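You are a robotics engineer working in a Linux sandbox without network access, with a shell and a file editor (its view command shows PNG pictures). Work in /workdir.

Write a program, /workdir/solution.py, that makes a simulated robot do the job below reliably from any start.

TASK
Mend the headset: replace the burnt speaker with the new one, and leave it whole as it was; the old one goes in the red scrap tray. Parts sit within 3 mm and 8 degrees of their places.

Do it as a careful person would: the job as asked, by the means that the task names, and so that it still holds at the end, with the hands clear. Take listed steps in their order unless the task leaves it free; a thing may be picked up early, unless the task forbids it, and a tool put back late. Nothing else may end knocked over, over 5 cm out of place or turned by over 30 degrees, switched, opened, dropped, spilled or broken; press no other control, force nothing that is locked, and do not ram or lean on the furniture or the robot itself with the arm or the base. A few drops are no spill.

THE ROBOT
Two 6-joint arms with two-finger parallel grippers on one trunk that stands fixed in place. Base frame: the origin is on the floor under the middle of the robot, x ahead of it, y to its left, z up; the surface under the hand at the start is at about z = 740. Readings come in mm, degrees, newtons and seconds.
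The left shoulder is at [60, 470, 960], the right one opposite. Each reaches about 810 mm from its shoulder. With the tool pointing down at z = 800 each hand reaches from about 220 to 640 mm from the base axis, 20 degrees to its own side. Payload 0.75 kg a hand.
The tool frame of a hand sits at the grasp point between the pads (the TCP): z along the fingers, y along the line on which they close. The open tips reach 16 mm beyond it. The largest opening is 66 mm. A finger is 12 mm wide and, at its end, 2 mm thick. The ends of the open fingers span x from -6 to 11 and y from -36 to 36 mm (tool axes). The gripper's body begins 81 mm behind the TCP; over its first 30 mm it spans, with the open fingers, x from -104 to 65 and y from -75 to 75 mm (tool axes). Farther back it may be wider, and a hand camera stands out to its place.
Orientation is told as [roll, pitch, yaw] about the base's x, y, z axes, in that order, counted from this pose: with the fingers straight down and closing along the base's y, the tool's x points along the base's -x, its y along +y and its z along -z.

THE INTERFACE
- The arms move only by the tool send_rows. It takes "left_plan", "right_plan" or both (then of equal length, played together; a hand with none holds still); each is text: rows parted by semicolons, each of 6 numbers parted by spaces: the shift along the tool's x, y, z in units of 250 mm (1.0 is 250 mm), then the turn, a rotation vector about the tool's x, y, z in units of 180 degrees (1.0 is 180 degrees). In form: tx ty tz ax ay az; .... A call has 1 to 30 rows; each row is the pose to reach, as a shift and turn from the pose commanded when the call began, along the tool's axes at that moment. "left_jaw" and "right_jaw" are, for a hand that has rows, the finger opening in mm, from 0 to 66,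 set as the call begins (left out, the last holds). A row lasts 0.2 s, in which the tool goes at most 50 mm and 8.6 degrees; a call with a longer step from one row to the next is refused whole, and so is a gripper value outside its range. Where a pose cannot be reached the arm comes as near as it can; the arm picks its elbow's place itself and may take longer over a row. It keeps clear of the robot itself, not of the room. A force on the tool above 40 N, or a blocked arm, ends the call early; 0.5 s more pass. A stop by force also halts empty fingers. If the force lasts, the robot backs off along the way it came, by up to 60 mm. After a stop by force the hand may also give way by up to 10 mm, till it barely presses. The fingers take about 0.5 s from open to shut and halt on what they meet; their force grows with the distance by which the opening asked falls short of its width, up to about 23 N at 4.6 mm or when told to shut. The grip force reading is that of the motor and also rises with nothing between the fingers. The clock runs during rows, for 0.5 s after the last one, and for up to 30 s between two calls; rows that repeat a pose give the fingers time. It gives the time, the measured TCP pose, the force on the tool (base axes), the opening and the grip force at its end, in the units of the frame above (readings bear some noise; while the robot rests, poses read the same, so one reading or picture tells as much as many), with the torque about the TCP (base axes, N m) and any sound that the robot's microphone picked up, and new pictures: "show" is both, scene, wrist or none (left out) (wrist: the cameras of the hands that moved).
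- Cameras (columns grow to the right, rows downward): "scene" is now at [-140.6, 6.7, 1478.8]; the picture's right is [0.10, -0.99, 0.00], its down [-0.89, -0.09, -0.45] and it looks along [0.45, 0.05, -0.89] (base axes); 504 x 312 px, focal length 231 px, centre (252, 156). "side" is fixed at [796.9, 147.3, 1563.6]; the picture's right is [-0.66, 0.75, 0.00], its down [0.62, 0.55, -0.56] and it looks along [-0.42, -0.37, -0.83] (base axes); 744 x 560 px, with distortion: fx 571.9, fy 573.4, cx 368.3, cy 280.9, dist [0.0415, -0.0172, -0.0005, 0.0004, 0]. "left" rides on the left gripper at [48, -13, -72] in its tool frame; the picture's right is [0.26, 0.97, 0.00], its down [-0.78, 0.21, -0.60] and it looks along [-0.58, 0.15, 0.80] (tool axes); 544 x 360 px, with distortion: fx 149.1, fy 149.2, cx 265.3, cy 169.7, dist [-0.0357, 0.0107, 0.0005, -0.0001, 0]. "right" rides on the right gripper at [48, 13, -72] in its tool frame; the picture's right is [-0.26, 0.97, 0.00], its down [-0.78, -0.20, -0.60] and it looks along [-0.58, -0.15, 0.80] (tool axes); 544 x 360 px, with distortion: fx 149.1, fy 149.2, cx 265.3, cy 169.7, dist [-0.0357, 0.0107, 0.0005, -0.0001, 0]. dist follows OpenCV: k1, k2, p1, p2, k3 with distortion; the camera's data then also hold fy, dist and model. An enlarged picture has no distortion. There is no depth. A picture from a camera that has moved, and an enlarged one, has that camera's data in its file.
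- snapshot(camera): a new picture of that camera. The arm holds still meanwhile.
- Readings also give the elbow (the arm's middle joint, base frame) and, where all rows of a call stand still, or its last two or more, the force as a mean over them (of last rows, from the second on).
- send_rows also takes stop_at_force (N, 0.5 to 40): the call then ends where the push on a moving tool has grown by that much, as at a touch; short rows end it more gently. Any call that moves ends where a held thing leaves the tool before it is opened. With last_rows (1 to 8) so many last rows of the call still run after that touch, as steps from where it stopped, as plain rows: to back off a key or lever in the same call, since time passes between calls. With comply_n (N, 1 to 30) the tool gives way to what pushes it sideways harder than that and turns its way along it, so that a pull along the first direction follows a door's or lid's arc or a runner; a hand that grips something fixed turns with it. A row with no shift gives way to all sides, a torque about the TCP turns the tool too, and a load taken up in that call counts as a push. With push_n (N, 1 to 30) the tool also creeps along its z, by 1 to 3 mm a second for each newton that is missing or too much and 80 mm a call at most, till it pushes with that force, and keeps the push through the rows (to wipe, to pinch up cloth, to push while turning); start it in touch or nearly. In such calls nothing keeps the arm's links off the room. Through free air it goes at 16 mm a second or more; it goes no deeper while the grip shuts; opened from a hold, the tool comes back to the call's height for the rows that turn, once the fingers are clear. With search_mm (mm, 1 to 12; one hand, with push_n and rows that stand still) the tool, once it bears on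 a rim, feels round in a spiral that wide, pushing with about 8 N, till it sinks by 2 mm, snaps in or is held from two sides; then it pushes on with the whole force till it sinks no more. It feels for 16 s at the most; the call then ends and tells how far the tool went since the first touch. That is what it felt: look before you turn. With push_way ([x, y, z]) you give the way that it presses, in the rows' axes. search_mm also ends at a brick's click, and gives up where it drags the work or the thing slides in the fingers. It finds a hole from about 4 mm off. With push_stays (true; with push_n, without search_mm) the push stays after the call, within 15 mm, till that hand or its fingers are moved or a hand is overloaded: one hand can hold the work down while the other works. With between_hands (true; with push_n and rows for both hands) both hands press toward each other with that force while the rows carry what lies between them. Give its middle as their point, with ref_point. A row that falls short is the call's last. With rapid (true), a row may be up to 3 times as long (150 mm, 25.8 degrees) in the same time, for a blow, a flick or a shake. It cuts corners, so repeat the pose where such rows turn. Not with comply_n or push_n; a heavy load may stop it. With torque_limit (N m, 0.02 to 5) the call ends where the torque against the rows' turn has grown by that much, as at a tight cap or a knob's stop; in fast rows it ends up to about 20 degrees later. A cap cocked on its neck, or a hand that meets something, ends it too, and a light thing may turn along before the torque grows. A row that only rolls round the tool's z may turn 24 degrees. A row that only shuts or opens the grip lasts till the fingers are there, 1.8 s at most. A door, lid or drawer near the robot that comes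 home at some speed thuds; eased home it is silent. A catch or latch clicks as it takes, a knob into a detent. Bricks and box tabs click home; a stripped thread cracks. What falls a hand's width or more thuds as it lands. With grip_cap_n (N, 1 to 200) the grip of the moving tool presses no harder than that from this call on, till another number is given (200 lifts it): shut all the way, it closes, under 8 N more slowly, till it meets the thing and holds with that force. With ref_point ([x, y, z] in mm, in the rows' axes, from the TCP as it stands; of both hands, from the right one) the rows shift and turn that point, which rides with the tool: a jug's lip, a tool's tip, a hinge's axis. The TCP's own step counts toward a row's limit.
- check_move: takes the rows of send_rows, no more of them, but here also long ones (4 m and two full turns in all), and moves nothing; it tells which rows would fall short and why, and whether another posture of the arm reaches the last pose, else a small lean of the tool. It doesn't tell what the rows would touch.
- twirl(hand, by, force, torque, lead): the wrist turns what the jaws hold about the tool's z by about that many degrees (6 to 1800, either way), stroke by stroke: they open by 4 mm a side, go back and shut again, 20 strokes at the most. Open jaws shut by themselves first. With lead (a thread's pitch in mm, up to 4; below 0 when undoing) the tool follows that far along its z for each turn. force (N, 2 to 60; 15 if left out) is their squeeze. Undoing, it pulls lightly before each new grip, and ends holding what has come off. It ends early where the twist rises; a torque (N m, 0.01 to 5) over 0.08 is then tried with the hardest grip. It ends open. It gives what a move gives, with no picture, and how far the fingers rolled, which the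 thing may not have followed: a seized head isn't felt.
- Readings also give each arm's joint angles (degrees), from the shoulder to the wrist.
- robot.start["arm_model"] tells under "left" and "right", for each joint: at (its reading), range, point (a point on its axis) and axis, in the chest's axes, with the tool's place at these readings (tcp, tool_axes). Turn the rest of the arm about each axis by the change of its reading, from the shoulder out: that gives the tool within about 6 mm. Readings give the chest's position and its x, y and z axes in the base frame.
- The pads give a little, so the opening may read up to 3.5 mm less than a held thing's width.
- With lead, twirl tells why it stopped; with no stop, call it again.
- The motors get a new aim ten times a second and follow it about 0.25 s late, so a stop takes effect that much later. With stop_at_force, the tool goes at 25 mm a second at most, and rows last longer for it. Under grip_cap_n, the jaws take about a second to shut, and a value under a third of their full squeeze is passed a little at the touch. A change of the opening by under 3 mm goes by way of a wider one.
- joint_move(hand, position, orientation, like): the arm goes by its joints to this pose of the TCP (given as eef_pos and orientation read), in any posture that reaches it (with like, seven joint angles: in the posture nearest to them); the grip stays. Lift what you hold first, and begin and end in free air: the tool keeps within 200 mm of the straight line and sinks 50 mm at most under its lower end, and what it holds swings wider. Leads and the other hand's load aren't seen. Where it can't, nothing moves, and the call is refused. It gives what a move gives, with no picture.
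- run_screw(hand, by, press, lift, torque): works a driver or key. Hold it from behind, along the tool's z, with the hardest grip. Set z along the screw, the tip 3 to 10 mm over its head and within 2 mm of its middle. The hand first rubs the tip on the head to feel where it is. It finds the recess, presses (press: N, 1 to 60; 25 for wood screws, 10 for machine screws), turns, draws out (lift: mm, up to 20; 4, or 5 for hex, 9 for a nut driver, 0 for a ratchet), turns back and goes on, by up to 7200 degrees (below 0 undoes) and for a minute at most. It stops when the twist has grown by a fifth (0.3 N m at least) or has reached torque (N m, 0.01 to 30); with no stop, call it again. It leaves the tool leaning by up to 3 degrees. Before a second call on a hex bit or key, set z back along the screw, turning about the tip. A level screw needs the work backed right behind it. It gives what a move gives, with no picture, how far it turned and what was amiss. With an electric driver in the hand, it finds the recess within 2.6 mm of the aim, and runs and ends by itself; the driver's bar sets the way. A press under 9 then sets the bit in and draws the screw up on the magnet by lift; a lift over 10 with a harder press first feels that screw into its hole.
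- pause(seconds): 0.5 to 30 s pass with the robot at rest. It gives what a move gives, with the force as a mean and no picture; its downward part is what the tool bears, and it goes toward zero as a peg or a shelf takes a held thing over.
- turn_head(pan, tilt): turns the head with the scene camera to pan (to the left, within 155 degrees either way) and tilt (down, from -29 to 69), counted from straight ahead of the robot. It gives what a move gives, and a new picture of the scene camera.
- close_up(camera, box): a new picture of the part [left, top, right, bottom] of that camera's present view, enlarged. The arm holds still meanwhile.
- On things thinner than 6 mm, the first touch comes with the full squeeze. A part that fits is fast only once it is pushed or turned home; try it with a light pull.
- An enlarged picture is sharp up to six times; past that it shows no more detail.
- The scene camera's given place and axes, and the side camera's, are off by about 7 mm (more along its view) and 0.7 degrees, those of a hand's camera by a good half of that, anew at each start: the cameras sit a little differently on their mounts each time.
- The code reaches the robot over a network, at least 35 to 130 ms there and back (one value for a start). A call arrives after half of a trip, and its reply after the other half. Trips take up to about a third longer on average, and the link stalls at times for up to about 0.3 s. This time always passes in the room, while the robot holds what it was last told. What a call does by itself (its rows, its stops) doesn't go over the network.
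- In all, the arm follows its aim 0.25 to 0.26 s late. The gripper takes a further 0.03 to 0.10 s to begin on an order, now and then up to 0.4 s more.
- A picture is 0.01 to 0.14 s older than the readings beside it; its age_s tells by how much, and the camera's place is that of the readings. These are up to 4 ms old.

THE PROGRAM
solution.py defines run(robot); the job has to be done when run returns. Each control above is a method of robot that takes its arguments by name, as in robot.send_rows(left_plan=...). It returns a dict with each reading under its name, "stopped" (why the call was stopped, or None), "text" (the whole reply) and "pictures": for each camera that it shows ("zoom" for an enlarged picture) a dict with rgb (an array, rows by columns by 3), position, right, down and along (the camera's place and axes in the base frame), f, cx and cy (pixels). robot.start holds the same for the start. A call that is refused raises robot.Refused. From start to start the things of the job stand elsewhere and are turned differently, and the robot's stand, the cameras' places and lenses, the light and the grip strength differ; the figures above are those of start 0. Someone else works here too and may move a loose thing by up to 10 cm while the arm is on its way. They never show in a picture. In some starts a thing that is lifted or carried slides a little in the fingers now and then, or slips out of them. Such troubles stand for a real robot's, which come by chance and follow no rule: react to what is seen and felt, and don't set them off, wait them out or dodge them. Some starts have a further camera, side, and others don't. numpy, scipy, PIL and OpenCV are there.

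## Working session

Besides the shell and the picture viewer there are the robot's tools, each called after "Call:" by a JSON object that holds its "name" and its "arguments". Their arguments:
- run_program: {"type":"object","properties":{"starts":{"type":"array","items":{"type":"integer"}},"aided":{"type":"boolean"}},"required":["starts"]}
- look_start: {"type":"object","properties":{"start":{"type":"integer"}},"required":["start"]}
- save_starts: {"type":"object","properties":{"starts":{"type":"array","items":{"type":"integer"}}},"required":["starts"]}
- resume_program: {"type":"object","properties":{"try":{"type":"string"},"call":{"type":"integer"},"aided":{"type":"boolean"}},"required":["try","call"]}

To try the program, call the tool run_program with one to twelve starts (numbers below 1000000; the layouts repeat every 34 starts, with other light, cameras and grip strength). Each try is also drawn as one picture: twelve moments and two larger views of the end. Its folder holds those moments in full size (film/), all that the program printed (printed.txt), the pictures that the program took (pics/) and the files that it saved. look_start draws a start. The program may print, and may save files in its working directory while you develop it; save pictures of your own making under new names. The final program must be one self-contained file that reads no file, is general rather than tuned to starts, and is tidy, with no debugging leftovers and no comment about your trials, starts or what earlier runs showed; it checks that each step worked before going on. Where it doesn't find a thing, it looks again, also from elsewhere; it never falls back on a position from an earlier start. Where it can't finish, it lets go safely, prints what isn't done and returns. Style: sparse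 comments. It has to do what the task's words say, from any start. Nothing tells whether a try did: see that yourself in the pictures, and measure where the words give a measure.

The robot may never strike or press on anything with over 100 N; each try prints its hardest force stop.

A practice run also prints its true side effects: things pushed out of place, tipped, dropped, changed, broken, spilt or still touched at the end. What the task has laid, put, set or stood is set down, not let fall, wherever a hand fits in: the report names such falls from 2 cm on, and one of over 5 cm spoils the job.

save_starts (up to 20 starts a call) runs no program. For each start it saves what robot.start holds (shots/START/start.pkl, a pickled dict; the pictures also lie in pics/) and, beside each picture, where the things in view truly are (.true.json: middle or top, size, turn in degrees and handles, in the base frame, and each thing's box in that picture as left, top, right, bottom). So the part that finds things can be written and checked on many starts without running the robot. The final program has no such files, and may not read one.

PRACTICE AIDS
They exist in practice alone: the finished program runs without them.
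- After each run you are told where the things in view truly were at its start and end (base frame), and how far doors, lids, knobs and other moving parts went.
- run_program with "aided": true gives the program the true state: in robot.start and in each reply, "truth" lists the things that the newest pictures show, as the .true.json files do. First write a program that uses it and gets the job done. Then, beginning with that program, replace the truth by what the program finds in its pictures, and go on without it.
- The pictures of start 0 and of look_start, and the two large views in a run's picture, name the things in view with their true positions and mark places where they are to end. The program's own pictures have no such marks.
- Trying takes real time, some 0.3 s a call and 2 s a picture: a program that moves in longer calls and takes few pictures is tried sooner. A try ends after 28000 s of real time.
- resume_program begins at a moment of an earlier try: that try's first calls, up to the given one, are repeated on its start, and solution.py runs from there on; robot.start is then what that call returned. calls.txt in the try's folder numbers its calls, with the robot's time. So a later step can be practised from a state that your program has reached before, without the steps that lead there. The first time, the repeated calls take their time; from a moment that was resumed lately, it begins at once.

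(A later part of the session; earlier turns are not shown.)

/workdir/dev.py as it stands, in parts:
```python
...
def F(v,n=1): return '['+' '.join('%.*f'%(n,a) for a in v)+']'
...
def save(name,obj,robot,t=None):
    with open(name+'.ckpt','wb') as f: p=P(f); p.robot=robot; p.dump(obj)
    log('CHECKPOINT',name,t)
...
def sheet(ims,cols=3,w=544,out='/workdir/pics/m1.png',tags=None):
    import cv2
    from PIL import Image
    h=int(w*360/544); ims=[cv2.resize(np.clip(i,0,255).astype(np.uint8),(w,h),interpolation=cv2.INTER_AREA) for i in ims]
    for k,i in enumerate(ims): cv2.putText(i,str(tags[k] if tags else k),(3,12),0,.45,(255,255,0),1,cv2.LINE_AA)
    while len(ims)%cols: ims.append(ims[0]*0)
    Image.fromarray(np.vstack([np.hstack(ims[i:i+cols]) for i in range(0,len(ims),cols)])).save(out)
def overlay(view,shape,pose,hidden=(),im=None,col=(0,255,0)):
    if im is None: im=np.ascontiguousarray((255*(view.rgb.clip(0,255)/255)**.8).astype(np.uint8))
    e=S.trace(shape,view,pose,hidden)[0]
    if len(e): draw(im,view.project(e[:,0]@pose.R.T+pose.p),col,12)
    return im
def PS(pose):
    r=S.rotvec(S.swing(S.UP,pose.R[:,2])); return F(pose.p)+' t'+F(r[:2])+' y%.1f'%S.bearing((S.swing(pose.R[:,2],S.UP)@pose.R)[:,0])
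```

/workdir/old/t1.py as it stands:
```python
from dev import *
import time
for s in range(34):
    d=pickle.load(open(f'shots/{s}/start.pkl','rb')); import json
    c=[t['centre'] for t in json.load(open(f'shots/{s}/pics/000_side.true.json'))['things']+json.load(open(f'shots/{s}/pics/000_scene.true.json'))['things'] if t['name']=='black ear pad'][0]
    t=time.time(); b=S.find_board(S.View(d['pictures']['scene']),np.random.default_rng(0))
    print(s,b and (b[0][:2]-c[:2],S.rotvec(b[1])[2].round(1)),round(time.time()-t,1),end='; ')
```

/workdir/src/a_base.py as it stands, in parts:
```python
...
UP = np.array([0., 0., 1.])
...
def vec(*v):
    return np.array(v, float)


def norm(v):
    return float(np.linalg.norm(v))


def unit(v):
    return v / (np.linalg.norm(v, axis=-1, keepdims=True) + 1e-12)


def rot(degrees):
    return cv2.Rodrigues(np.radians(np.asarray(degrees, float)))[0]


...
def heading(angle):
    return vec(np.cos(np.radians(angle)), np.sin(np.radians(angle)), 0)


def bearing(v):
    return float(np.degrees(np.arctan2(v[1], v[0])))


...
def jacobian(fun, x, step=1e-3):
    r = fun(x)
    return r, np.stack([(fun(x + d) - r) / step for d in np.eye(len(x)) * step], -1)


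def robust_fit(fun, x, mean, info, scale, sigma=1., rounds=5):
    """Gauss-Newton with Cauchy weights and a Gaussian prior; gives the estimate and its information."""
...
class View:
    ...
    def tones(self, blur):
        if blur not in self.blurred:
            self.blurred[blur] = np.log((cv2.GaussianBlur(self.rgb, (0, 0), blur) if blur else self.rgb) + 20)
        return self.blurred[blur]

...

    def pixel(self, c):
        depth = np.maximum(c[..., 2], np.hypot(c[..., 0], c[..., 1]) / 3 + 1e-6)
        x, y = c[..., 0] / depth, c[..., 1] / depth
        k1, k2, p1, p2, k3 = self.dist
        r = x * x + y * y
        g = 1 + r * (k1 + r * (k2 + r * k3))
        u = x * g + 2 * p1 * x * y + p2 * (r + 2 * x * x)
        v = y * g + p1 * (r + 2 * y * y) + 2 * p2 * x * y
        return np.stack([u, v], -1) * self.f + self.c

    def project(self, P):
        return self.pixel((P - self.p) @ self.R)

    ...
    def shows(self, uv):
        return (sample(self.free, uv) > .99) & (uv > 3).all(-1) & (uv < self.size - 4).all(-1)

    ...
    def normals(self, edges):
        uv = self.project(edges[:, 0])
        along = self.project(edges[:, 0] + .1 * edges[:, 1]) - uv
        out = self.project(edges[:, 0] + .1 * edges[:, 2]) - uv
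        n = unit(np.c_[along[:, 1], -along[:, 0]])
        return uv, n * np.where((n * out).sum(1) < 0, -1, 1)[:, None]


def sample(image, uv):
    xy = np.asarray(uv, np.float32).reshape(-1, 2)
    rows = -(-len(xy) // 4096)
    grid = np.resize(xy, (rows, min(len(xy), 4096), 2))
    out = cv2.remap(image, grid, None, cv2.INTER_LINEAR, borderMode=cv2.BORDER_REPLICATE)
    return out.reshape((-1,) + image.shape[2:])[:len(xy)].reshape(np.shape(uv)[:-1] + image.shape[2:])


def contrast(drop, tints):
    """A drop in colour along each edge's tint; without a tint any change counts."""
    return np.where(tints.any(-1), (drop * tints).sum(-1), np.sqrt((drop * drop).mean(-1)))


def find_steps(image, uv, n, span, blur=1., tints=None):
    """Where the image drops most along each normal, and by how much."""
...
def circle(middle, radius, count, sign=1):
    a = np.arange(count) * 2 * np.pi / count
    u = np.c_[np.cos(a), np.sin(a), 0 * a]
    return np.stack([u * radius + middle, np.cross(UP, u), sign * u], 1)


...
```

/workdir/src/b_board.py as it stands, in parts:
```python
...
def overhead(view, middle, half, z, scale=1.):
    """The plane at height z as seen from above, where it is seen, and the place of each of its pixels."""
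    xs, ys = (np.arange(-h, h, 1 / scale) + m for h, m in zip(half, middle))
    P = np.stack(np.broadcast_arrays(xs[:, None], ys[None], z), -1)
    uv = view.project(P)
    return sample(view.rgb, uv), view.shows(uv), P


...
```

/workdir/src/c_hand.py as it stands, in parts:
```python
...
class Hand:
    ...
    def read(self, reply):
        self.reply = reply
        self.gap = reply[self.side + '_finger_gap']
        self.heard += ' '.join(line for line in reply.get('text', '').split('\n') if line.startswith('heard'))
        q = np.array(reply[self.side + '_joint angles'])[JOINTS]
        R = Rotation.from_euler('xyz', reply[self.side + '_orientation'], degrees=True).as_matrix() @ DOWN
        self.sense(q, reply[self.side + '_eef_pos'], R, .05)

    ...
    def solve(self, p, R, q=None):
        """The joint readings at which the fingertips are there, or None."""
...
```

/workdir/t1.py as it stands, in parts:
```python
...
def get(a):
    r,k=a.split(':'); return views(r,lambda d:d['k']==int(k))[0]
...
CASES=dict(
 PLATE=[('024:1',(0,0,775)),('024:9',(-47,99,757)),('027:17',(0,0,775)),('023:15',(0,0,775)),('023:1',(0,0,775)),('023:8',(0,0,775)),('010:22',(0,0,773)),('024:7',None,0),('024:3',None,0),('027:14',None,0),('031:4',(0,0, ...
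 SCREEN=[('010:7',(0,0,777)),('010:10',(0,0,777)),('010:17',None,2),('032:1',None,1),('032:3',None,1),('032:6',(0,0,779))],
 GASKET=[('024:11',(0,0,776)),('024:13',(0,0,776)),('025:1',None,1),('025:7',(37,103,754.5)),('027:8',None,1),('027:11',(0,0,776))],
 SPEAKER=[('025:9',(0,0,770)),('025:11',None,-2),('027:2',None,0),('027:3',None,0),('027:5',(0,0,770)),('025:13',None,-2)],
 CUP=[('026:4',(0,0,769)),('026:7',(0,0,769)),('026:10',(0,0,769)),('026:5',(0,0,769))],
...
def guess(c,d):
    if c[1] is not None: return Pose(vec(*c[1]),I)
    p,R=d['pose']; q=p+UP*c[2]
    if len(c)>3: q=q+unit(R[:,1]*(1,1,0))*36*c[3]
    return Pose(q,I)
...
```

View /workdir/pics/m1.png

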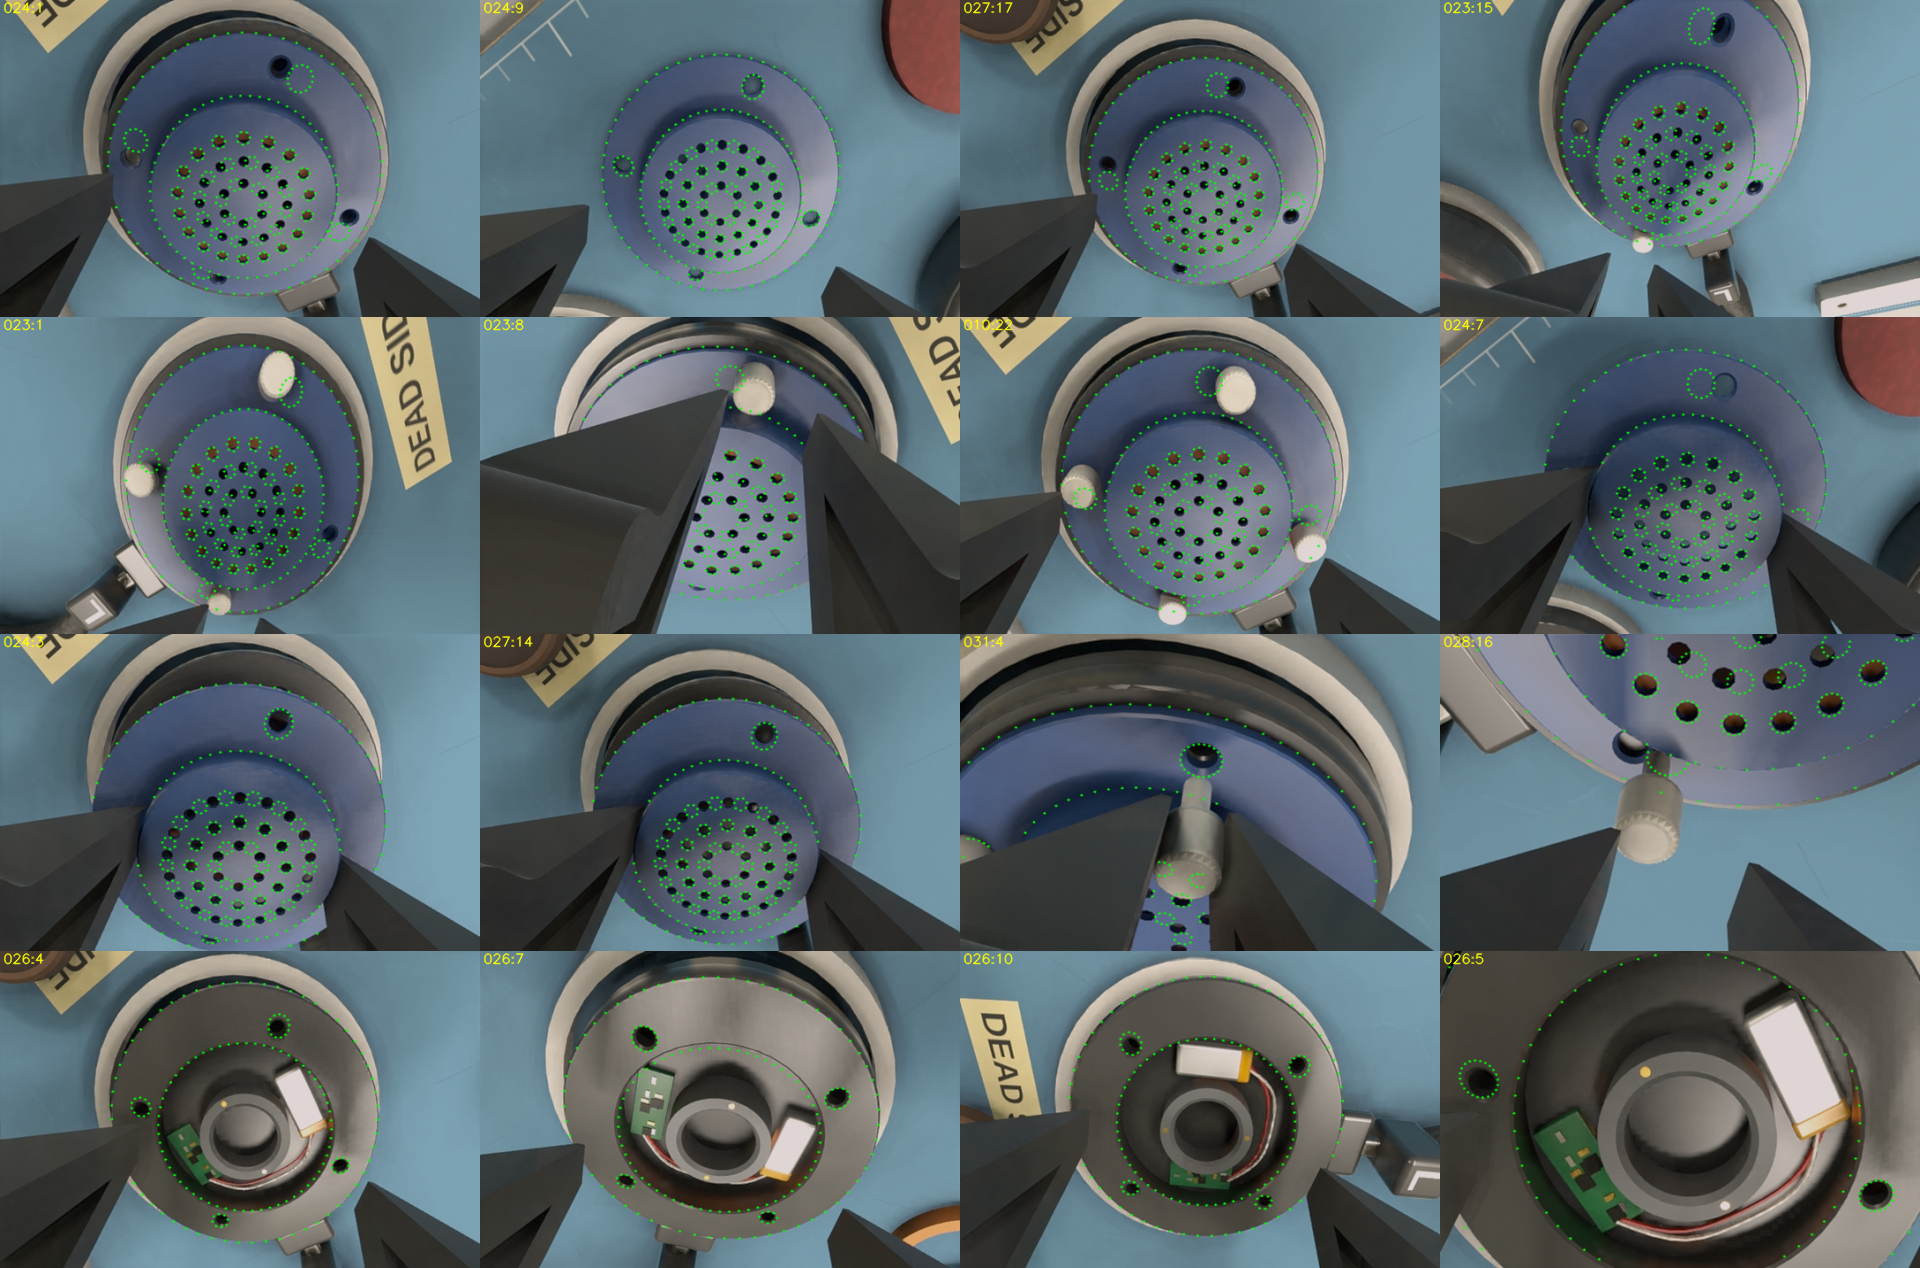

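```bash
cd /workdir && cat > t2.py <<'E'
from t1 import *
ims=[]
for a,g in (('024:9',(-47.9,99.1,759.1)),('027:17',(0.5,1,776.7)),('010:22',(-1,0,777.3))):
    d=get(a); v=d['view']
    rgb,seen,P=overhead(v,g[:2],(45,45),g[2]+6,6)
    ims.append(rgb)
    if a=='027:17':
        m=(rgb[...,2]<.6*cv2.medianBlur(rgb[...,2].astype(np.uint8),61)).astype(np.uint8)
        n,l,s,c=cv2.connectedComponentsWithStats(m)
        out=[]
        for k in range(1,n):
            q=c[k][::-1]/6-45
            if 80<s[k,4]<600 and norm(q)<22: out.append((round(norm(q),1),round(bearing(q)),round(np.sqrt(s[k,4]/np.pi)/6,2)))
        for lo,hi in((0,9),(9,15),(15,22)): print(sorted([o for o in out if lo<=o[0]<hi],key=lambda o:o[1]))
from PIL import Image
Image.fromarray(np.hstack(ims).clip(0,255).astype(np.uint8)).save('pics/m1.png')
E
python3 t2.py; grep -h -A12 -i '"blue' shots/2/pics/*scene*.true.json | tr -d ' \n' | cut -c1-600; echo; grep -h -i -E "plate|gasket|speaker|screen|headset|pad" runs/027_start2/printed.txt | head -20; ls runs/027_start2
```

```text
[(6.0, -151, np.float64(1.34)), (6.1, -91, np.float64(1.33)), (6.1, -32, np.float64(1.36)), (5.9, 28, np.float64(1.34)), (5.9, 89, np.float64(1.35)), (5.9, 149, np.float64(1.35))]
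[(12.1, -151, np.float64(1.32)), (12.0, -121, np.float64(1.34)), (12.0, -91, np.float64(1.34)), (12.0, -62, np.float64(1.33)), (12.0, -32, np.float64(1.31)), (12.0, -2, np.float64(1.33)), (11.9, 28, np.float64(1.33)), (11.9, 58, np.float64(1.36)), (11.9, 89, np.float64(1.35)), (11.9, 119, np.float64(1.34)), (11.9, 149, np.float64(1.35)), (12.0, 179, np.float64(1.34))]
[(18.0, -171, np.float64(1.33)), (18.0, -151, np.float64(1.33)), (18.0, -131, np.float64(1.33)), (18.0, -111, np.float64(1.37)), (18.0, -91, np.float64(1.33)), (18.0, -71, np.float64(1.33)), (18.0, -51, np.float64(1.35)), (18.0, -32, np.float64(1.33)), (18.0, -12, np.float64(1.32)), (18.0, 8, np.float64(1.33)), (17.9, 28, np.float64(1.33)), (17.9, 48, np.float64(1.36)), (17.9, 68, np.float64(1.35)), (17.9, 89, np.float64(1.36)), (17.8, 109, np.float64(1.36)), (17.8, 129, np.float64(1.33)), (17.9, 149, np.float64(1.33)), (17.9, 169, np.float64(1.35))]
{"time_s":0.0,"things":[{"name":"newspeaker","centre":[324.0,-85.0,758.0],"size":[40.0,40.0,14.0],"yaw":-99.0,"tilt":0,"foot_top_z":[751.0,765.0],"box":[226,185,235,193]},{"name":"reddustscreen","centre":[423.0,20.0,777.0],"size":[55.0,55.0,7.0],"yaw":-90.0,"tilt":0,"foot_top_z":[773.0,781.0],"box":[196,171,208,180]},{"name":"blackearpad","centre":[423.0,20.0,780.0],"size":[88.0,88.0,26.0],"yaw":-90.0,"tilt":0,"foot_top_z":[767.0,793.0],"box":[192,167,212,186]},{"name":"scrap","top":[312.0,-232.0,755.0],"size":[79.0,79.0],"yaw":-158.0},{"name":"redscraptray","centre":[312.0,-232.0,760.0],"size

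a.ckpt
calls.txt
dev.txt
film
film.png
pics
printed.txt
solution.py
views.pkl
z.ckpt
```

View /workdir/pics/m1.png

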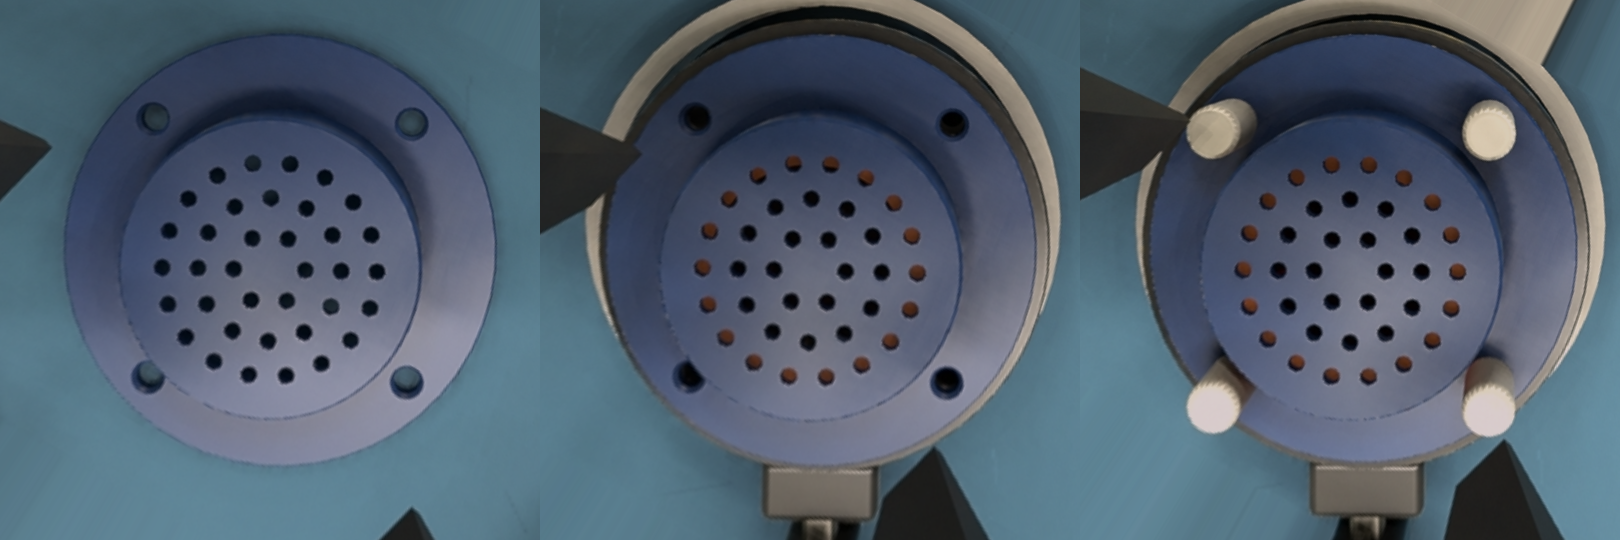

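```bash
cd /workdir && cat > src/d_parts.py <<'E'


# ---------------------------------------------------------------- the look of the parts

ANY, DARK, RED, ORANGE, BLUE = (0, 0, 0), (0, 0, -1), (1, -1, 0), (1, 0, -1), (0, -2, 2)
SPOKES = circle(0, 1, 72)[:, 0]
CORNERS = 23. * np.array([(1, 1, 0), (-1, 1, 0), (-1, -1, 0), (1, -1, 0)])
GRILLE = np.array([n * heading(90 + 360 * k / n) for n in (6, 12, 18) for k in range(n)])
Pose = collections.namedtuple('Pose', 'p R')
Solid = collections.namedtuple('Solid', 'profile tint hollow', defaults=(ANY, False))
Circles = collections.namedtuple('Circles', 'radius z middles tint', defaults=(np.zeros((1, 3)), ANY))

# A shape lists turned solids (corners r, z about the part's middle) and circles on them, the upper ones first.
PAD = [Solid([(35.7 + 8.3 * np.sign(c) * abs(c) ** .8, 13 * np.sign(s) * abs(s) ** .8) for c, s, _ in SPOKES[::2]],
             DARK, True)]
SCREEN = [Solid([(27.5, 3.75), (27.5, -3.75)], RED)]
GASKET = [Solid([(23, 3.5), (23, -3.5), (16.3, 2), (16.3, 3.5)], ORANGE, True)]
SPEAKER = [Circles(8, 6.5), Circles(17.7, 7), Solid([(19, 7), (20, 6), (20, -1)])]
PIN = [Circles(3.9, 9.5), Solid([(3.9, 9.5), (4.5, 8.7), (4.5, 0)]), Solid([(2.5, 0), (2.5, -8), (1.5, -9.5)])]
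PLATE = [Circles(1.4, 6, GRILLE), Solid([(24.7, 6), (25.5, 5.2), (25.5, -3.5)]), Circles(3.1, -3.5, CORNERS),
         Solid([(39, -3.5), (39, -6)], BLUE)]
CUP = [Circles(2.8, 0, CORNERS), Circles(27, 0), Circles(41, 0)]


def silhouette(solid, view):
    """The outline of a solid, seen in its own frame; it is then covered in the view."""
    profile = np.array(solid.profile, float)
    sight = profile @ (1, 1j) - (SPOKES @ view.p + 1j * view.p[2])[:, None]
    angle = np.angle(sight / sight.mean(1, keepdims=True)) * np.sign(view.p[2] - profile[:, 1].mean())
    edges, outlines = [], []
    for sign, corner in ((1, angle.argmax(1)), (-1, angle.argmin(1)))[:1 + solid.hollow]:
        line = (SPOKES * profile[corner, :1] + UP * profile[corner, 1:])[np.arange(-1, len(SPOKES))]
        uv = view.project(line)
        way = np.r_[0, np.linalg.norm(np.diff(uv, axis=0), axis=1).cumsum()]
        count = int(np.clip(way[-1] / 5, 12, 80))
        at = (np.arange(count) + .5) * way[-1] / count
        P, ahead = (np.transpose([np.interp(at + d, way, c) for c in line.T]) for d in (0, .01))
        edges.append(np.stack([P, unit(ahead - P), sign * unit(P * (1, 1, 0))], 1)[view.shows(view.project(P))])
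        outlines.append(uv.round().astype(np.int32))
    cv2.fillPoly(view.free, outlines, 0)
    cv2.polylines(view.free, outlines, True, 0, 2)
    return np.concatenate(edges)


def trace(shape, view, pose, front=()):
    """The edges of a part that the parts in front leave in view (in its own frame), their tints and pieces."""
    free = view.free.copy()
    for pieces, at in list(front) + [(shape, pose)]:
        found, local = [], view.within(at)
        local.free = free
        for number, piece in enumerate(pieces):
            if isinstance(piece, Solid):
                edges = silhouette(piece, local)
            else:
                count = int(np.clip(piece.radius * view.scale(at.p) * 1.2, 6, 72))
                edges = np.tile(circle(UP * piece.z, piece.radius, count), (len(piece.middles), 1, 1))
                edges[:, 0] += np.repeat(piece.middles, count, 0)
                edges = edges[local.shows(local.project(edges[:, 0]))]
            found.append((edges, np.tile(vec(*piece.tint), (len(edges), 1)), np.full(len(edges), number)))
    return [np.concatenate(part) for part in zip(*found)]


def moved(pose, x):
    return Pose(pose.p + x[:3], rot(x[3:]) @ pose.R)


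def scan(shape, view, pose, steps, grain, front=()):
    """How well the picture matches the part after each of these small moves."""
    edges, tints, _ = trace(shape, view, pose, front)
    if len(edges) < 10:
        return np.zeros(len(steps))
    keep = np.linspace(0, len(edges) - 1, min(len(edges), 120)).astype(int)
    n = view.within(pose).normals(edges[keep])[1]
    uv, J = jacobian(lambda x: view.within(moved(pose, x)).project(edges[keep, 0]), np.zeros(6))
    uv = uv + np.moveaxis(J @ steps.T, -1, 0)
    blur = max(.7, .4 * grain * view.scale(pose.p))
    image = view.tones(round(blur * 2) / 2)
    drop = contrast(sample(image, uv - 1.3 * blur * n) - sample(image, uv + 1.3 * blur * n), tints[keep])
    return (np.tanh(drop / .25) * view.shows(uv)).sum(1) / max(len(keep), 30)


def settle(shape, view, pose, doubt, x, front=()):
    """Fit a part to the picture from the move x on; gives its pose and the share of its edges that were found."""
    info, scale = np.diag(doubt ** -2), view.scale(pose.p)
    for span in np.maximum(vec(1.6, 1, .6, .4) * scale, 1.5):
        edges, tints, _ = trace(shape, view, moved(pose, x), front)
        if len(edges) < 15:
            return pose, 0.
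        uv, n = view.within(moved(pose, x)).normals(edges)
        seen, drop = find_steps(view.tones(0), uv, n, span, max(1, span / 6), tints)
        ok = (drop > .06) & view.shows(seen)
        if ok.sum() < 8:
            return pose, 0.

        def miss(y):
            return ((view.within(moved(pose, y)).project(edges[ok, 0]) - seen[ok]) * n[ok]).sum(1)
        x, _ = robust_fit(miss, x, 0 * x, info, span / 3, max(.5, span / 5) * np.sqrt(ok.sum() / 20), 3)
    return moved(pose, x), (abs(miss(x)) < max(.8, .25 * scale)).sum() / len(edges)


def grid(reach, grain):
    axes = [np.linspace(-r, r, 2 * int(round(r / g)) + 1) * (r > g / 2) for r, g in zip(reach, grain)]
    return np.stack(np.meshgrid(*axes), -1).reshape(-1, len(reach))


def peaks(steps, score, count, apart):
    for _ in range(count):
        best = steps[score.argmax()]
        yield best
        score = np.where(np.linalg.norm(steps - best, axis=1) < apart, -1, score)


def fit(shape, view, pose, doubt, front=()):
    """Like settle, from a guess that is off by up to twice the doubt (mm and degrees)."""
    doubt = vec(*doubt)
    grain = max(1., doubt[:2].max() / 3)
    steps = grid(2 * doubt * (1, 1, 1, 0, 0, 1), (grain, grain, 4, 1, 1, 4))
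    score = scan(shape, view, pose, steps, grain, front) - .005 * ((steps / doubt) ** 2).sum(1)
    fits = []
    for x in peaks(steps, score, 3, 2.5 * grain):
        fits.append(settle(shape, view, pose, doubt, x, front))
        if fits[-1][1] > .8:
            break
    return max(fits, key=lambda result: result[1])
E
python3 - <<'E'
s=open('/workdir/src/a_base.py').read()
s=s.replace('''    def pixel(self, c):''','''    def within(self, pose):
        return self.at(pose.R.T @ (self.p - pose.p), pose.R.T @ self.R)

    def pixel(self, c):''')
s=s.replace('''    xy = np.asarray(uv, np.float32).reshape(-1, 2)
    rows = -(-len(xy) // 4096)
    grid = np.resize(xy, (rows, min(len(xy), 4096), 2))
''','''    xy = np.asarray(uv, np.float32).reshape(-1, 2)
    grid = np.resize(xy, (len(xy) // 1024 + 1, min(len(xy) + 1, 1024), 2))
''')
open('/workdir/src/a_base.py','w').write(s)
E
cat > cal.py <<'E'
from t1 import *
def calibrate(shape,data,fixed=(),rounds=6,sd=1.):
    """data: list of [view,pose,doubt,front]; adjusts r,z of every corner."""
    shape=list(shape)
    for it in range(rounds):
        idx={}
        for i,pc in enumerate(shape):
            for j in range(len(pc.profile) if isinstance(pc,Solid) else 1): idx[i,j]=2*len(idx)
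        m=2*len(idx); N=m+6*len(data); H=np.zeros((N,N)); g=np.zeros(N)
        for k,dd in enumerate(data):
            v,pose,doubt,front=dd
            e,t,num=trace(shape,v,pose,front); loc=v.within(pose); uv,n=loc.normals(e); sc=v.scale(pose.p)
            span=max(2,sc*(1.5 if it<2 else .7))
            seen,drop=find_steps(v.tones(0),uv,n,span,1.,t); r=((uv-seen)*n).sum(1)
            w=(drop>.06)/(1+(r/(span/3))**2)/4
            _,J=jacobian(lambda x:(v.within(moved(pose,x)).project(e[:,0])*n).sum(1),np.zeros(6))
            A=np.zeros((len(e),N)); A[:,m+6*k:m+6*k+6]=J
            dz=((loc.project(e[:,0]+.01*UP)-uv)*n).sum(1)*100
            for a in range(len(e)):
                pc=shape[num[a]]; P=e[a,0]
                if isinstance(pc,Solid):
                    rad=unit(P*(1,1,0)); d=np.linalg.norm(np.array(pc.profile)-(norm(P[:2]),P[2]),axis=1); j=d.argmin()
                else: rad=e[a,2]; j=0
                A[a,idx[num[a],j]]=(loc.project(P+.01*rad)-uv[a])@n[a]*100; A[a,idx[num[a],j]+1]=dz[a]
            H+=A.T*w@A; g+=A.T*w@r; s=slice(m+6*k,m+6*k+6); H[s,s]+=np.diag(vec(*doubt)**-2.)
        pr=np.full(m,sd**-2)
        for (i,j,c) in fixed: pr[idx[i,j]+c]=1e6
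        H[:m,:m]+=np.diag(pr); x=-np.linalg.solve(H,g)
        for i,pc in enumerate(shape):
            if isinstance(pc,Solid): shape[i]=pc._replace(profile=[tuple(np.add(c,x[idx[i,j]:idx[i,j]+2])) for j,c in enumerate(pc.profile)])
            else: shape[i]=pc._replace(radius=pc.radius+x[idx[i,0]],z=pc.z+x[idx[i,0]+1])
        for k,dd in enumerate(data): dd[1]=moved(dd[1],x[m+6*k:m+6*k+6])
    for pc in shape: print('  ',np.round(pc.profile,2).tolist() if isinstance(pc,Solid) else ('circ',round(pc.radius,2),round(pc.z,2)))
    return shape
if __name__=='__main__':
  ims=[];tags=[]
  for name in sys.argv[1:]:
    sh=getattr(S,name); data=[]; db=(3,3,2,3,3,5 if name in('PLATE','CUP') else .1)
    for c in CASES[name]:
        d=get(c[0]); v=d['view']; pose,q=fit(sh,v,guess(c,d),db); data.append([v,pose,db,()])
    fx=dict(PLATE=[(0,0,1)],CUP=[(0,0,1)],SCREEN=[(0,0,0),(0,0,1)],GASKET=[(0,0,0),(0,0,1)],SPEAKER=[(2,1,0),(1,0,1)],PAD=[(0,0,0),(0,0,1)])[name]
    print(name); sh=calibrate(sh,data,fx)
    for c,dd in zip(CASES[name],data):
        t=time.time(); g=guess(c,get(c[0])); t=time.time(); pose,q=fit(sh,dd[0],g,db)
        print(c[0],F(g.p),PS(pose),'q%.2f'%q,'%.2fs'%(time.time()-t)); ims.append(overlay(dd[0],sh,pose)); tags.append(c[0])
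  sheet(ims,4,480,tags=tags)
E
python3 cal.py PLATE CUP
```

```text
PLATE
   ('circ', np.float64(1.33), np.float64(6.0))
   [[24.7, 6.0], [25.26, 5.72], [25.47, -3.32]]
   ('circ', np.float64(2.98), np.float64(-3.41))
   [[39.08, -3.76], [39.03, -5.47]]
024:1 [0.0 0.0 775.0] [0.3 1.4 779.1] t[1.4 0.4] y-0.9 q0.88 0.10s
024:9 [-47.0 99.0 757.0] [-48.0 98.9 758.9] t[0.2 -0.1] y-1.0 q0.86 0.10s
027:17 [0.0 0.0 775.0] [0.5 1.0 776.9] t[0.4 0.2] y-1.3 q0.83 0.10s
023:15 [0.0 0.0 775.0] [1.7 0.4 775.7] t[0.8 0.3] y-1.1 q0.84 0.10s
023:1 [0.0 0.0 775.0] [-0.7 -0.7 776.1] t[0.9 0.3] y-0.4 q0.80 0.10s
023:8 [0.0 0.0 775.0] [-0.4 -0.7 776.4] t[0.5 -0.3] y-0.9 q0.86 0.09s
010:22 [0.0 0.0 773.0] [-1.0 0.0 777.4] t[0.9 0.8] y-0.1 q0.82 0.09s
024:7 [-53.0 103.7 780.6] [-52.4 103.2 784.1] t[0.5 0.4] y-1.2 q0.91 0.09s
024:3 [1.0 -0.4 790.1] [1.5 -0.9 793.7] t[0.0 -0.3] y-1.2 q0.89 0.09s
027:14 [-0.4 3.5 788.8] [1.1 2.1 792.5] t[-0.1 -0.0] y-2.4 q0.87 0.12s
031:4 [0.0 0.0 775.0] [-0.9 0.6 777.3] t[0.8 -0.6] y-0.5 q0.77 0.16s
028:16 [0.0 0.0 775.0] [0.4 -0.3 776.1] t[0.4 -0.5] y-14.7 q0.97 0.10s
CUP
   ('circ', np.float64(2.23), np.float64(-0.0))
   ('circ', np.float64(27.6), np.float64(0.12))
   ('circ', np.float64(41.09), np.float64(0.45))
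026:4 [0.0 0.0 769.0] [-0.1 1.8 772.1] t[-0.1 0.2] y-1.5 q0.73 0.15s
026:7 [0.0 0.0 769.0] [-0.5 0.3 771.0] t[0.4 -0.3] y-1.4 q0.85 0.07s
026:10 [0.0 0.0 769.0] [1.1 1.9 771.4] t[0.6 0.1] y-1.3 q0.77 0.13s
026:5 [0.0 0.0 769.0] [0.1 1.9 772.9] t[0.7 0.3] y-1.2 q0.85 0.07s
```

View /workdir/pics/m1.png

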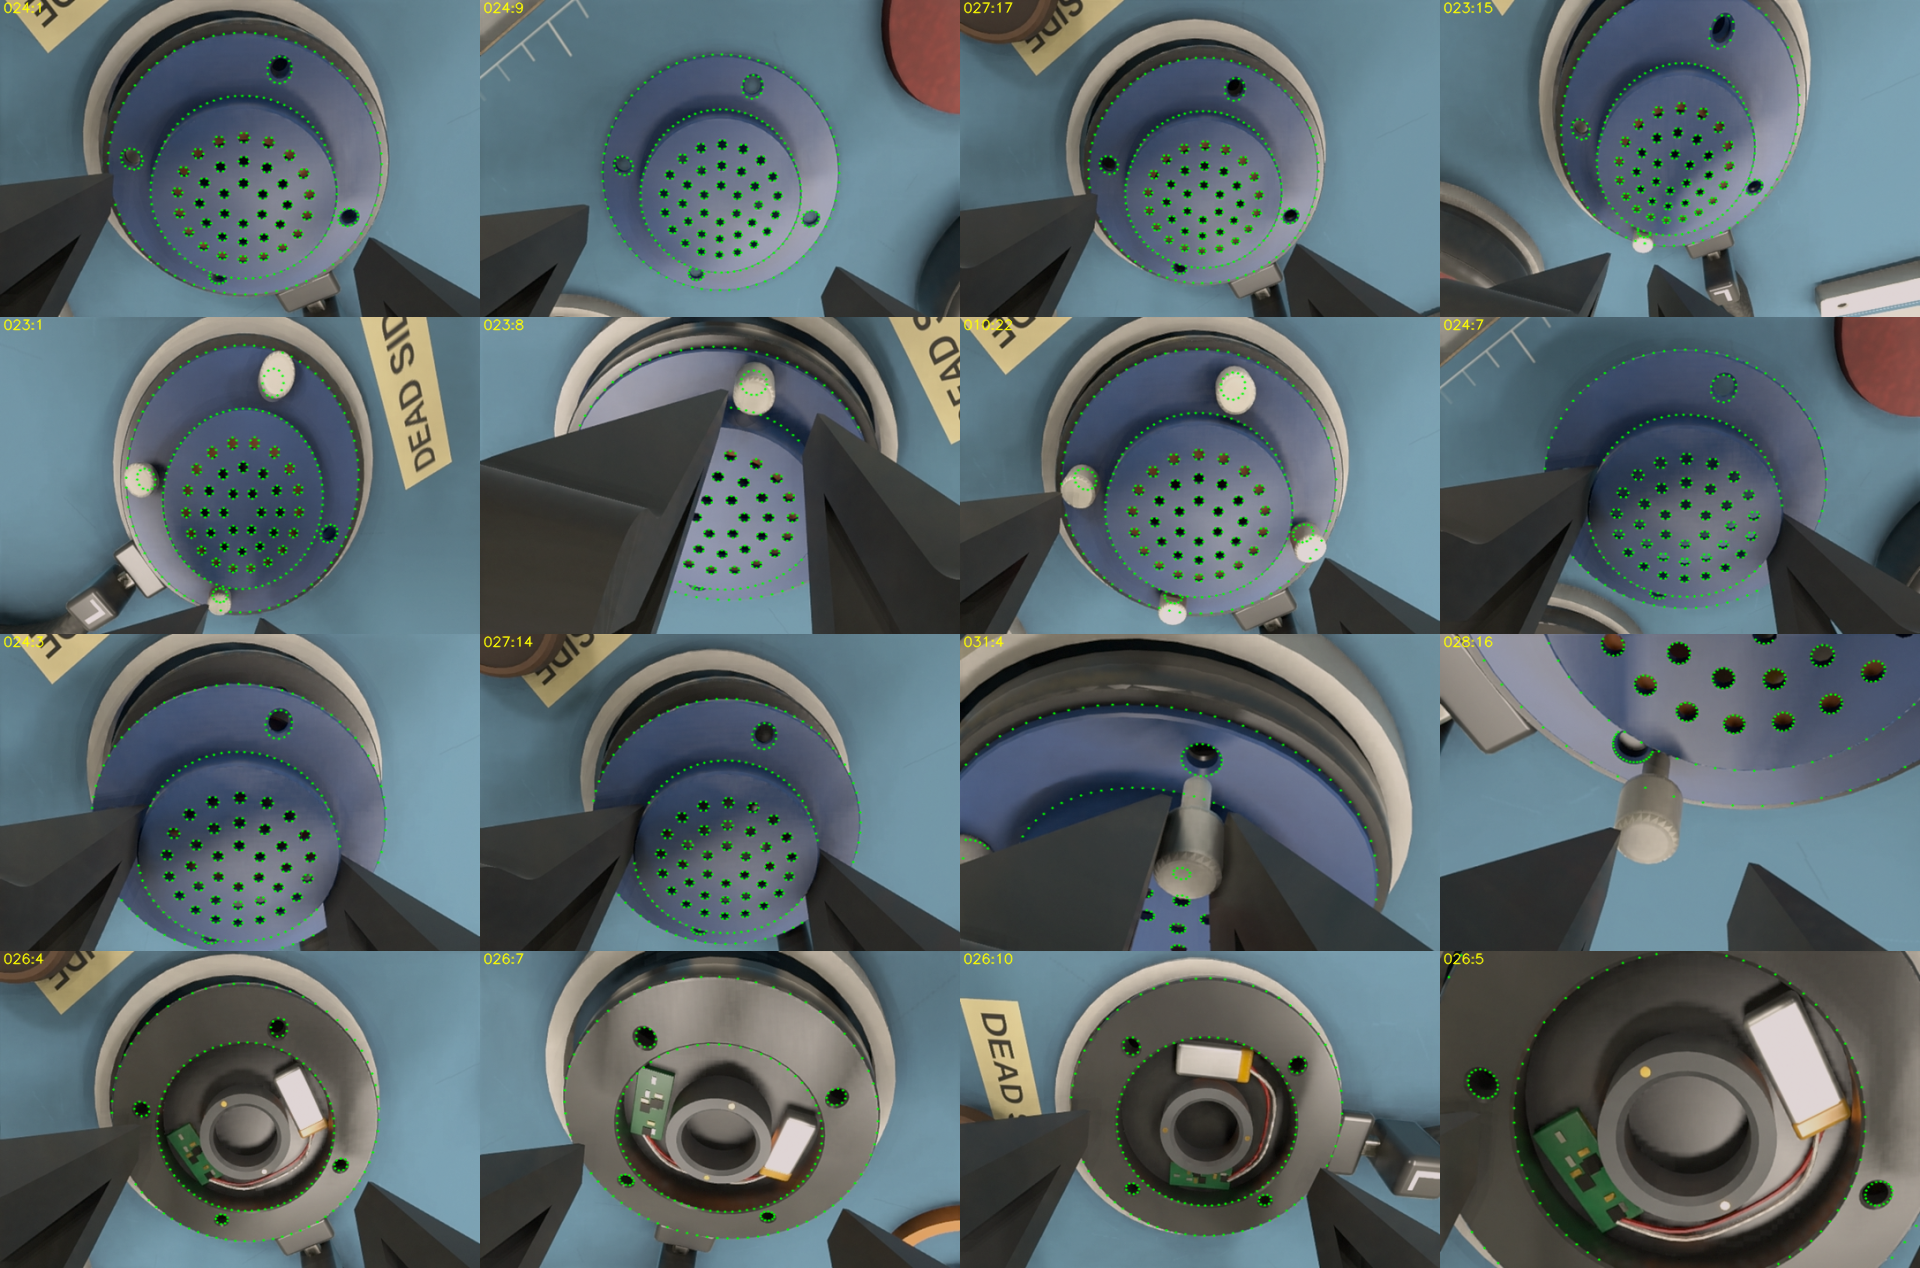

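```bash
cd /workdir && python3 - <<'E'
s=open('/workdir/src/d_parts.py').read()
s=s.replace('''PLATE = [Circles(1.4, 6, GRILLE), Solid([(24.7, 6), (25.5, 5.2), (25.5, -3.5)]), Circles(3.1, -3.5, CORNERS),
         Solid([(39, -3.5), (39, -6)], BLUE)]
CUP = [Circles(2.8, 0, CORNERS), Circles(27, 0), Circles(41, 0)]''','''PLATE = [Circles(1.33, 6, GRILLE), Solid([(25.25, 5.75), (25.5, -3.4)]), Circles(3, -3.45, CORNERS),
         Solid([(39.05, -3.75), (39.05, -5.6)], BLUE)]
CUP = [Circles(2.25, -.3, CORNERS), Circles(27.6, -.1), Circles(41.1, .1)]''')
open('/workdir/src/d_parts.py','w').write(s)
E
python3 cal.py SCREEN GASKET SPEAKER PAD | sed 's/np.float64//g' | cut -c1-700; python3 -c "
from PIL import Image
i=Image.open('/workdir/pics/m1.png'); i.resize((i.width*4//5,i.height*4//5)).save('/workdir/pics/m1.png')"
```

```text
SCREEN
   [[27.5, 3.75], [27.56, -2.75]]
010:7 [0.0 0.0 777.0] [-0.8 -0.5 779.2] t[0.8 0.1] y-0.0 q0.93 0.04s
010:10 [0.0 0.0 777.0] [-1.0 -0.6 778.8] t[0.5 -0.5] y-0.0 q0.96 0.04s
010:17 [-57.0 187.2 804.0] [-59.7 187.5 807.0] t[-0.6 -0.5] y-0.0 q1.00 0.03s
032:1 [-56.0 187.7 754.3] [-57.9 187.9 756.1] t[-1.5 -0.6] y0.0 q0.99 0.03s
032:3 [1.9 -1.5 791.0] [0.0 -1.3 792.4] t[-1.6 -1.5] y-0.0 q0.97 0.04s
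032:6 [0.0 0.0 779.0] [-0.5 -0.3 778.7] t[0.5 -1.0] y-0.0 q0.95 0.04s
GASKET
   [[23.0, 3.5], [22.67, -3.91], [16.53, 2.49], [16.46, 3.36]]
024:11 [0.0 0.0 776.0] [0.8 1.0 778.7] t[0.5 1.3] y0.0 q0.69 0.12s
024:13 [0.0 0.0 776.0] [0.9 1.0 778.0] t[0.1 1.2] y-0.0 q0.81 0.05s
025:1 [0.7 1.2 790.0] [1.5 0.4 793.9] t[0.6 -0.1] y-0.0 q0.93 0.05s
025:7 [37.0 103.0 754.5] [37.2 102.3 756.5] t[-0.3 -0.9] y0.0 q1.00 0.05s
027:8 [-1.2 3.4 788.6] [0.5 1.6 791.8] t[-0.0 -1.1] y0.0 q0.76 0.13s
027:11 [0.0 0.0 776.0] [1.1 0.4 780.1] t[1.2 5.4] y-0.0 q0.74 0.13s
SPEAKER
   ('circ', (7.56), (6.59))
   ('circ', (17.42), (7.0))
   [[18.21, 6.54], [20.0, 5.27], [19.88, -0.88]]
025:9 [0.0 0.0 770.0] [0.7 1.1 772.4] t[-0.2 -0.8] y-0.0 q0.93 0.05s
025:11 [-0.4 2.0 786.9] [0.0 1.6 792.1] t[0.1 -0.3] y-0.0 q0.91 0.05s
027:2 [-0.5 1.5 786.9] [0.6 -0.9 789.4] t[0.4 0.7] y-0.0 q0.83 0.08s
027:3 [1.0 1.2 780.0] [2.1 -0.8 783.3] t[-0.0 -0.4] y0.0 q0.84 0.05s
027:5 [0.0 0.0 770.0] [0.2 2.0 772.6] t[0.3 -0.5] y-0.0 q0.90 0.05s
025:13 [-1.1 2.7 799.3] [-0.5 2.2 804.4] t[0.2 -0.4] y-0.0 q0.94 0.06s
PAD
   [[44.0, -0.0], [43.55, 2.93], [43.43, 5.67], [43.03, 8.01], [42.65, 9.59], [42.02, 10.23], [40.66, 11.6], [39.22, 12.38], [37.75, 12.84], [35.7, 13.0], [33.65, 12.84], [32.18, 12.37], [30.82, 11.9], [29.88, 10.49], [29.08, 9.04], [28.66, 7.53], [28.26, 5.81], [28.09, 3.26], [28.19, -0.01], [28.45, -3.17], [28.77, -5.44], [28.74, -7.46], [28.98, -8.94], [30.54, -10.13], [30.87, -11.54], [32.04, -12.66], [33.65, -12.84], [35.7, -13.0], [37.75, -12.84], [39.21, -12.35], [40.6, -11.68], [42.16, -11.07], [42.42, -9.13], [43.62, -8.21], [43.92, -5.52], [43.73, -3.39]]
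033:1 [0.0 0.0 785.0] [-0.6 -0.1 785.3] t[0.6 -0.3] y0.0 q0.60 0.10s
010:2 [39.4 190.2 772.5] [39.0 189.6 776.4] t[1.1 1.7] y0.0 q0.76 0.10s
032:8 [40.6 190.0 762.7] [40.4 191.2 767.1] t[0.1 0.8] y-0.0 q0.72 0.09s
032:10 [1.2 -0.6 800.7] [0.7 0.3 804.2] t[0.0 1.8] y0.0 q0.60 0.10s
010:0 [0.0 0.0 780.0] [0.0 0.0 780.0] t[0.0 0.0] y0.0 q0.00 0.01s
010:1 [0.0 0.0 780.0] [-1.5 8.0 778.4] t[-0.6 -0.6] y-0.0 q0.31 0.07s
026:0 [39.0 190.0 764.0] [38.7 186.7 764.4] t[0.4 -1.1] y-0.0 q0.56 0.08s
025:2 [39.0 190.0 764.0] [37.9 185.0 766.8] t[-0.9 0.7] y-0.0 q0.64 0.08s
```

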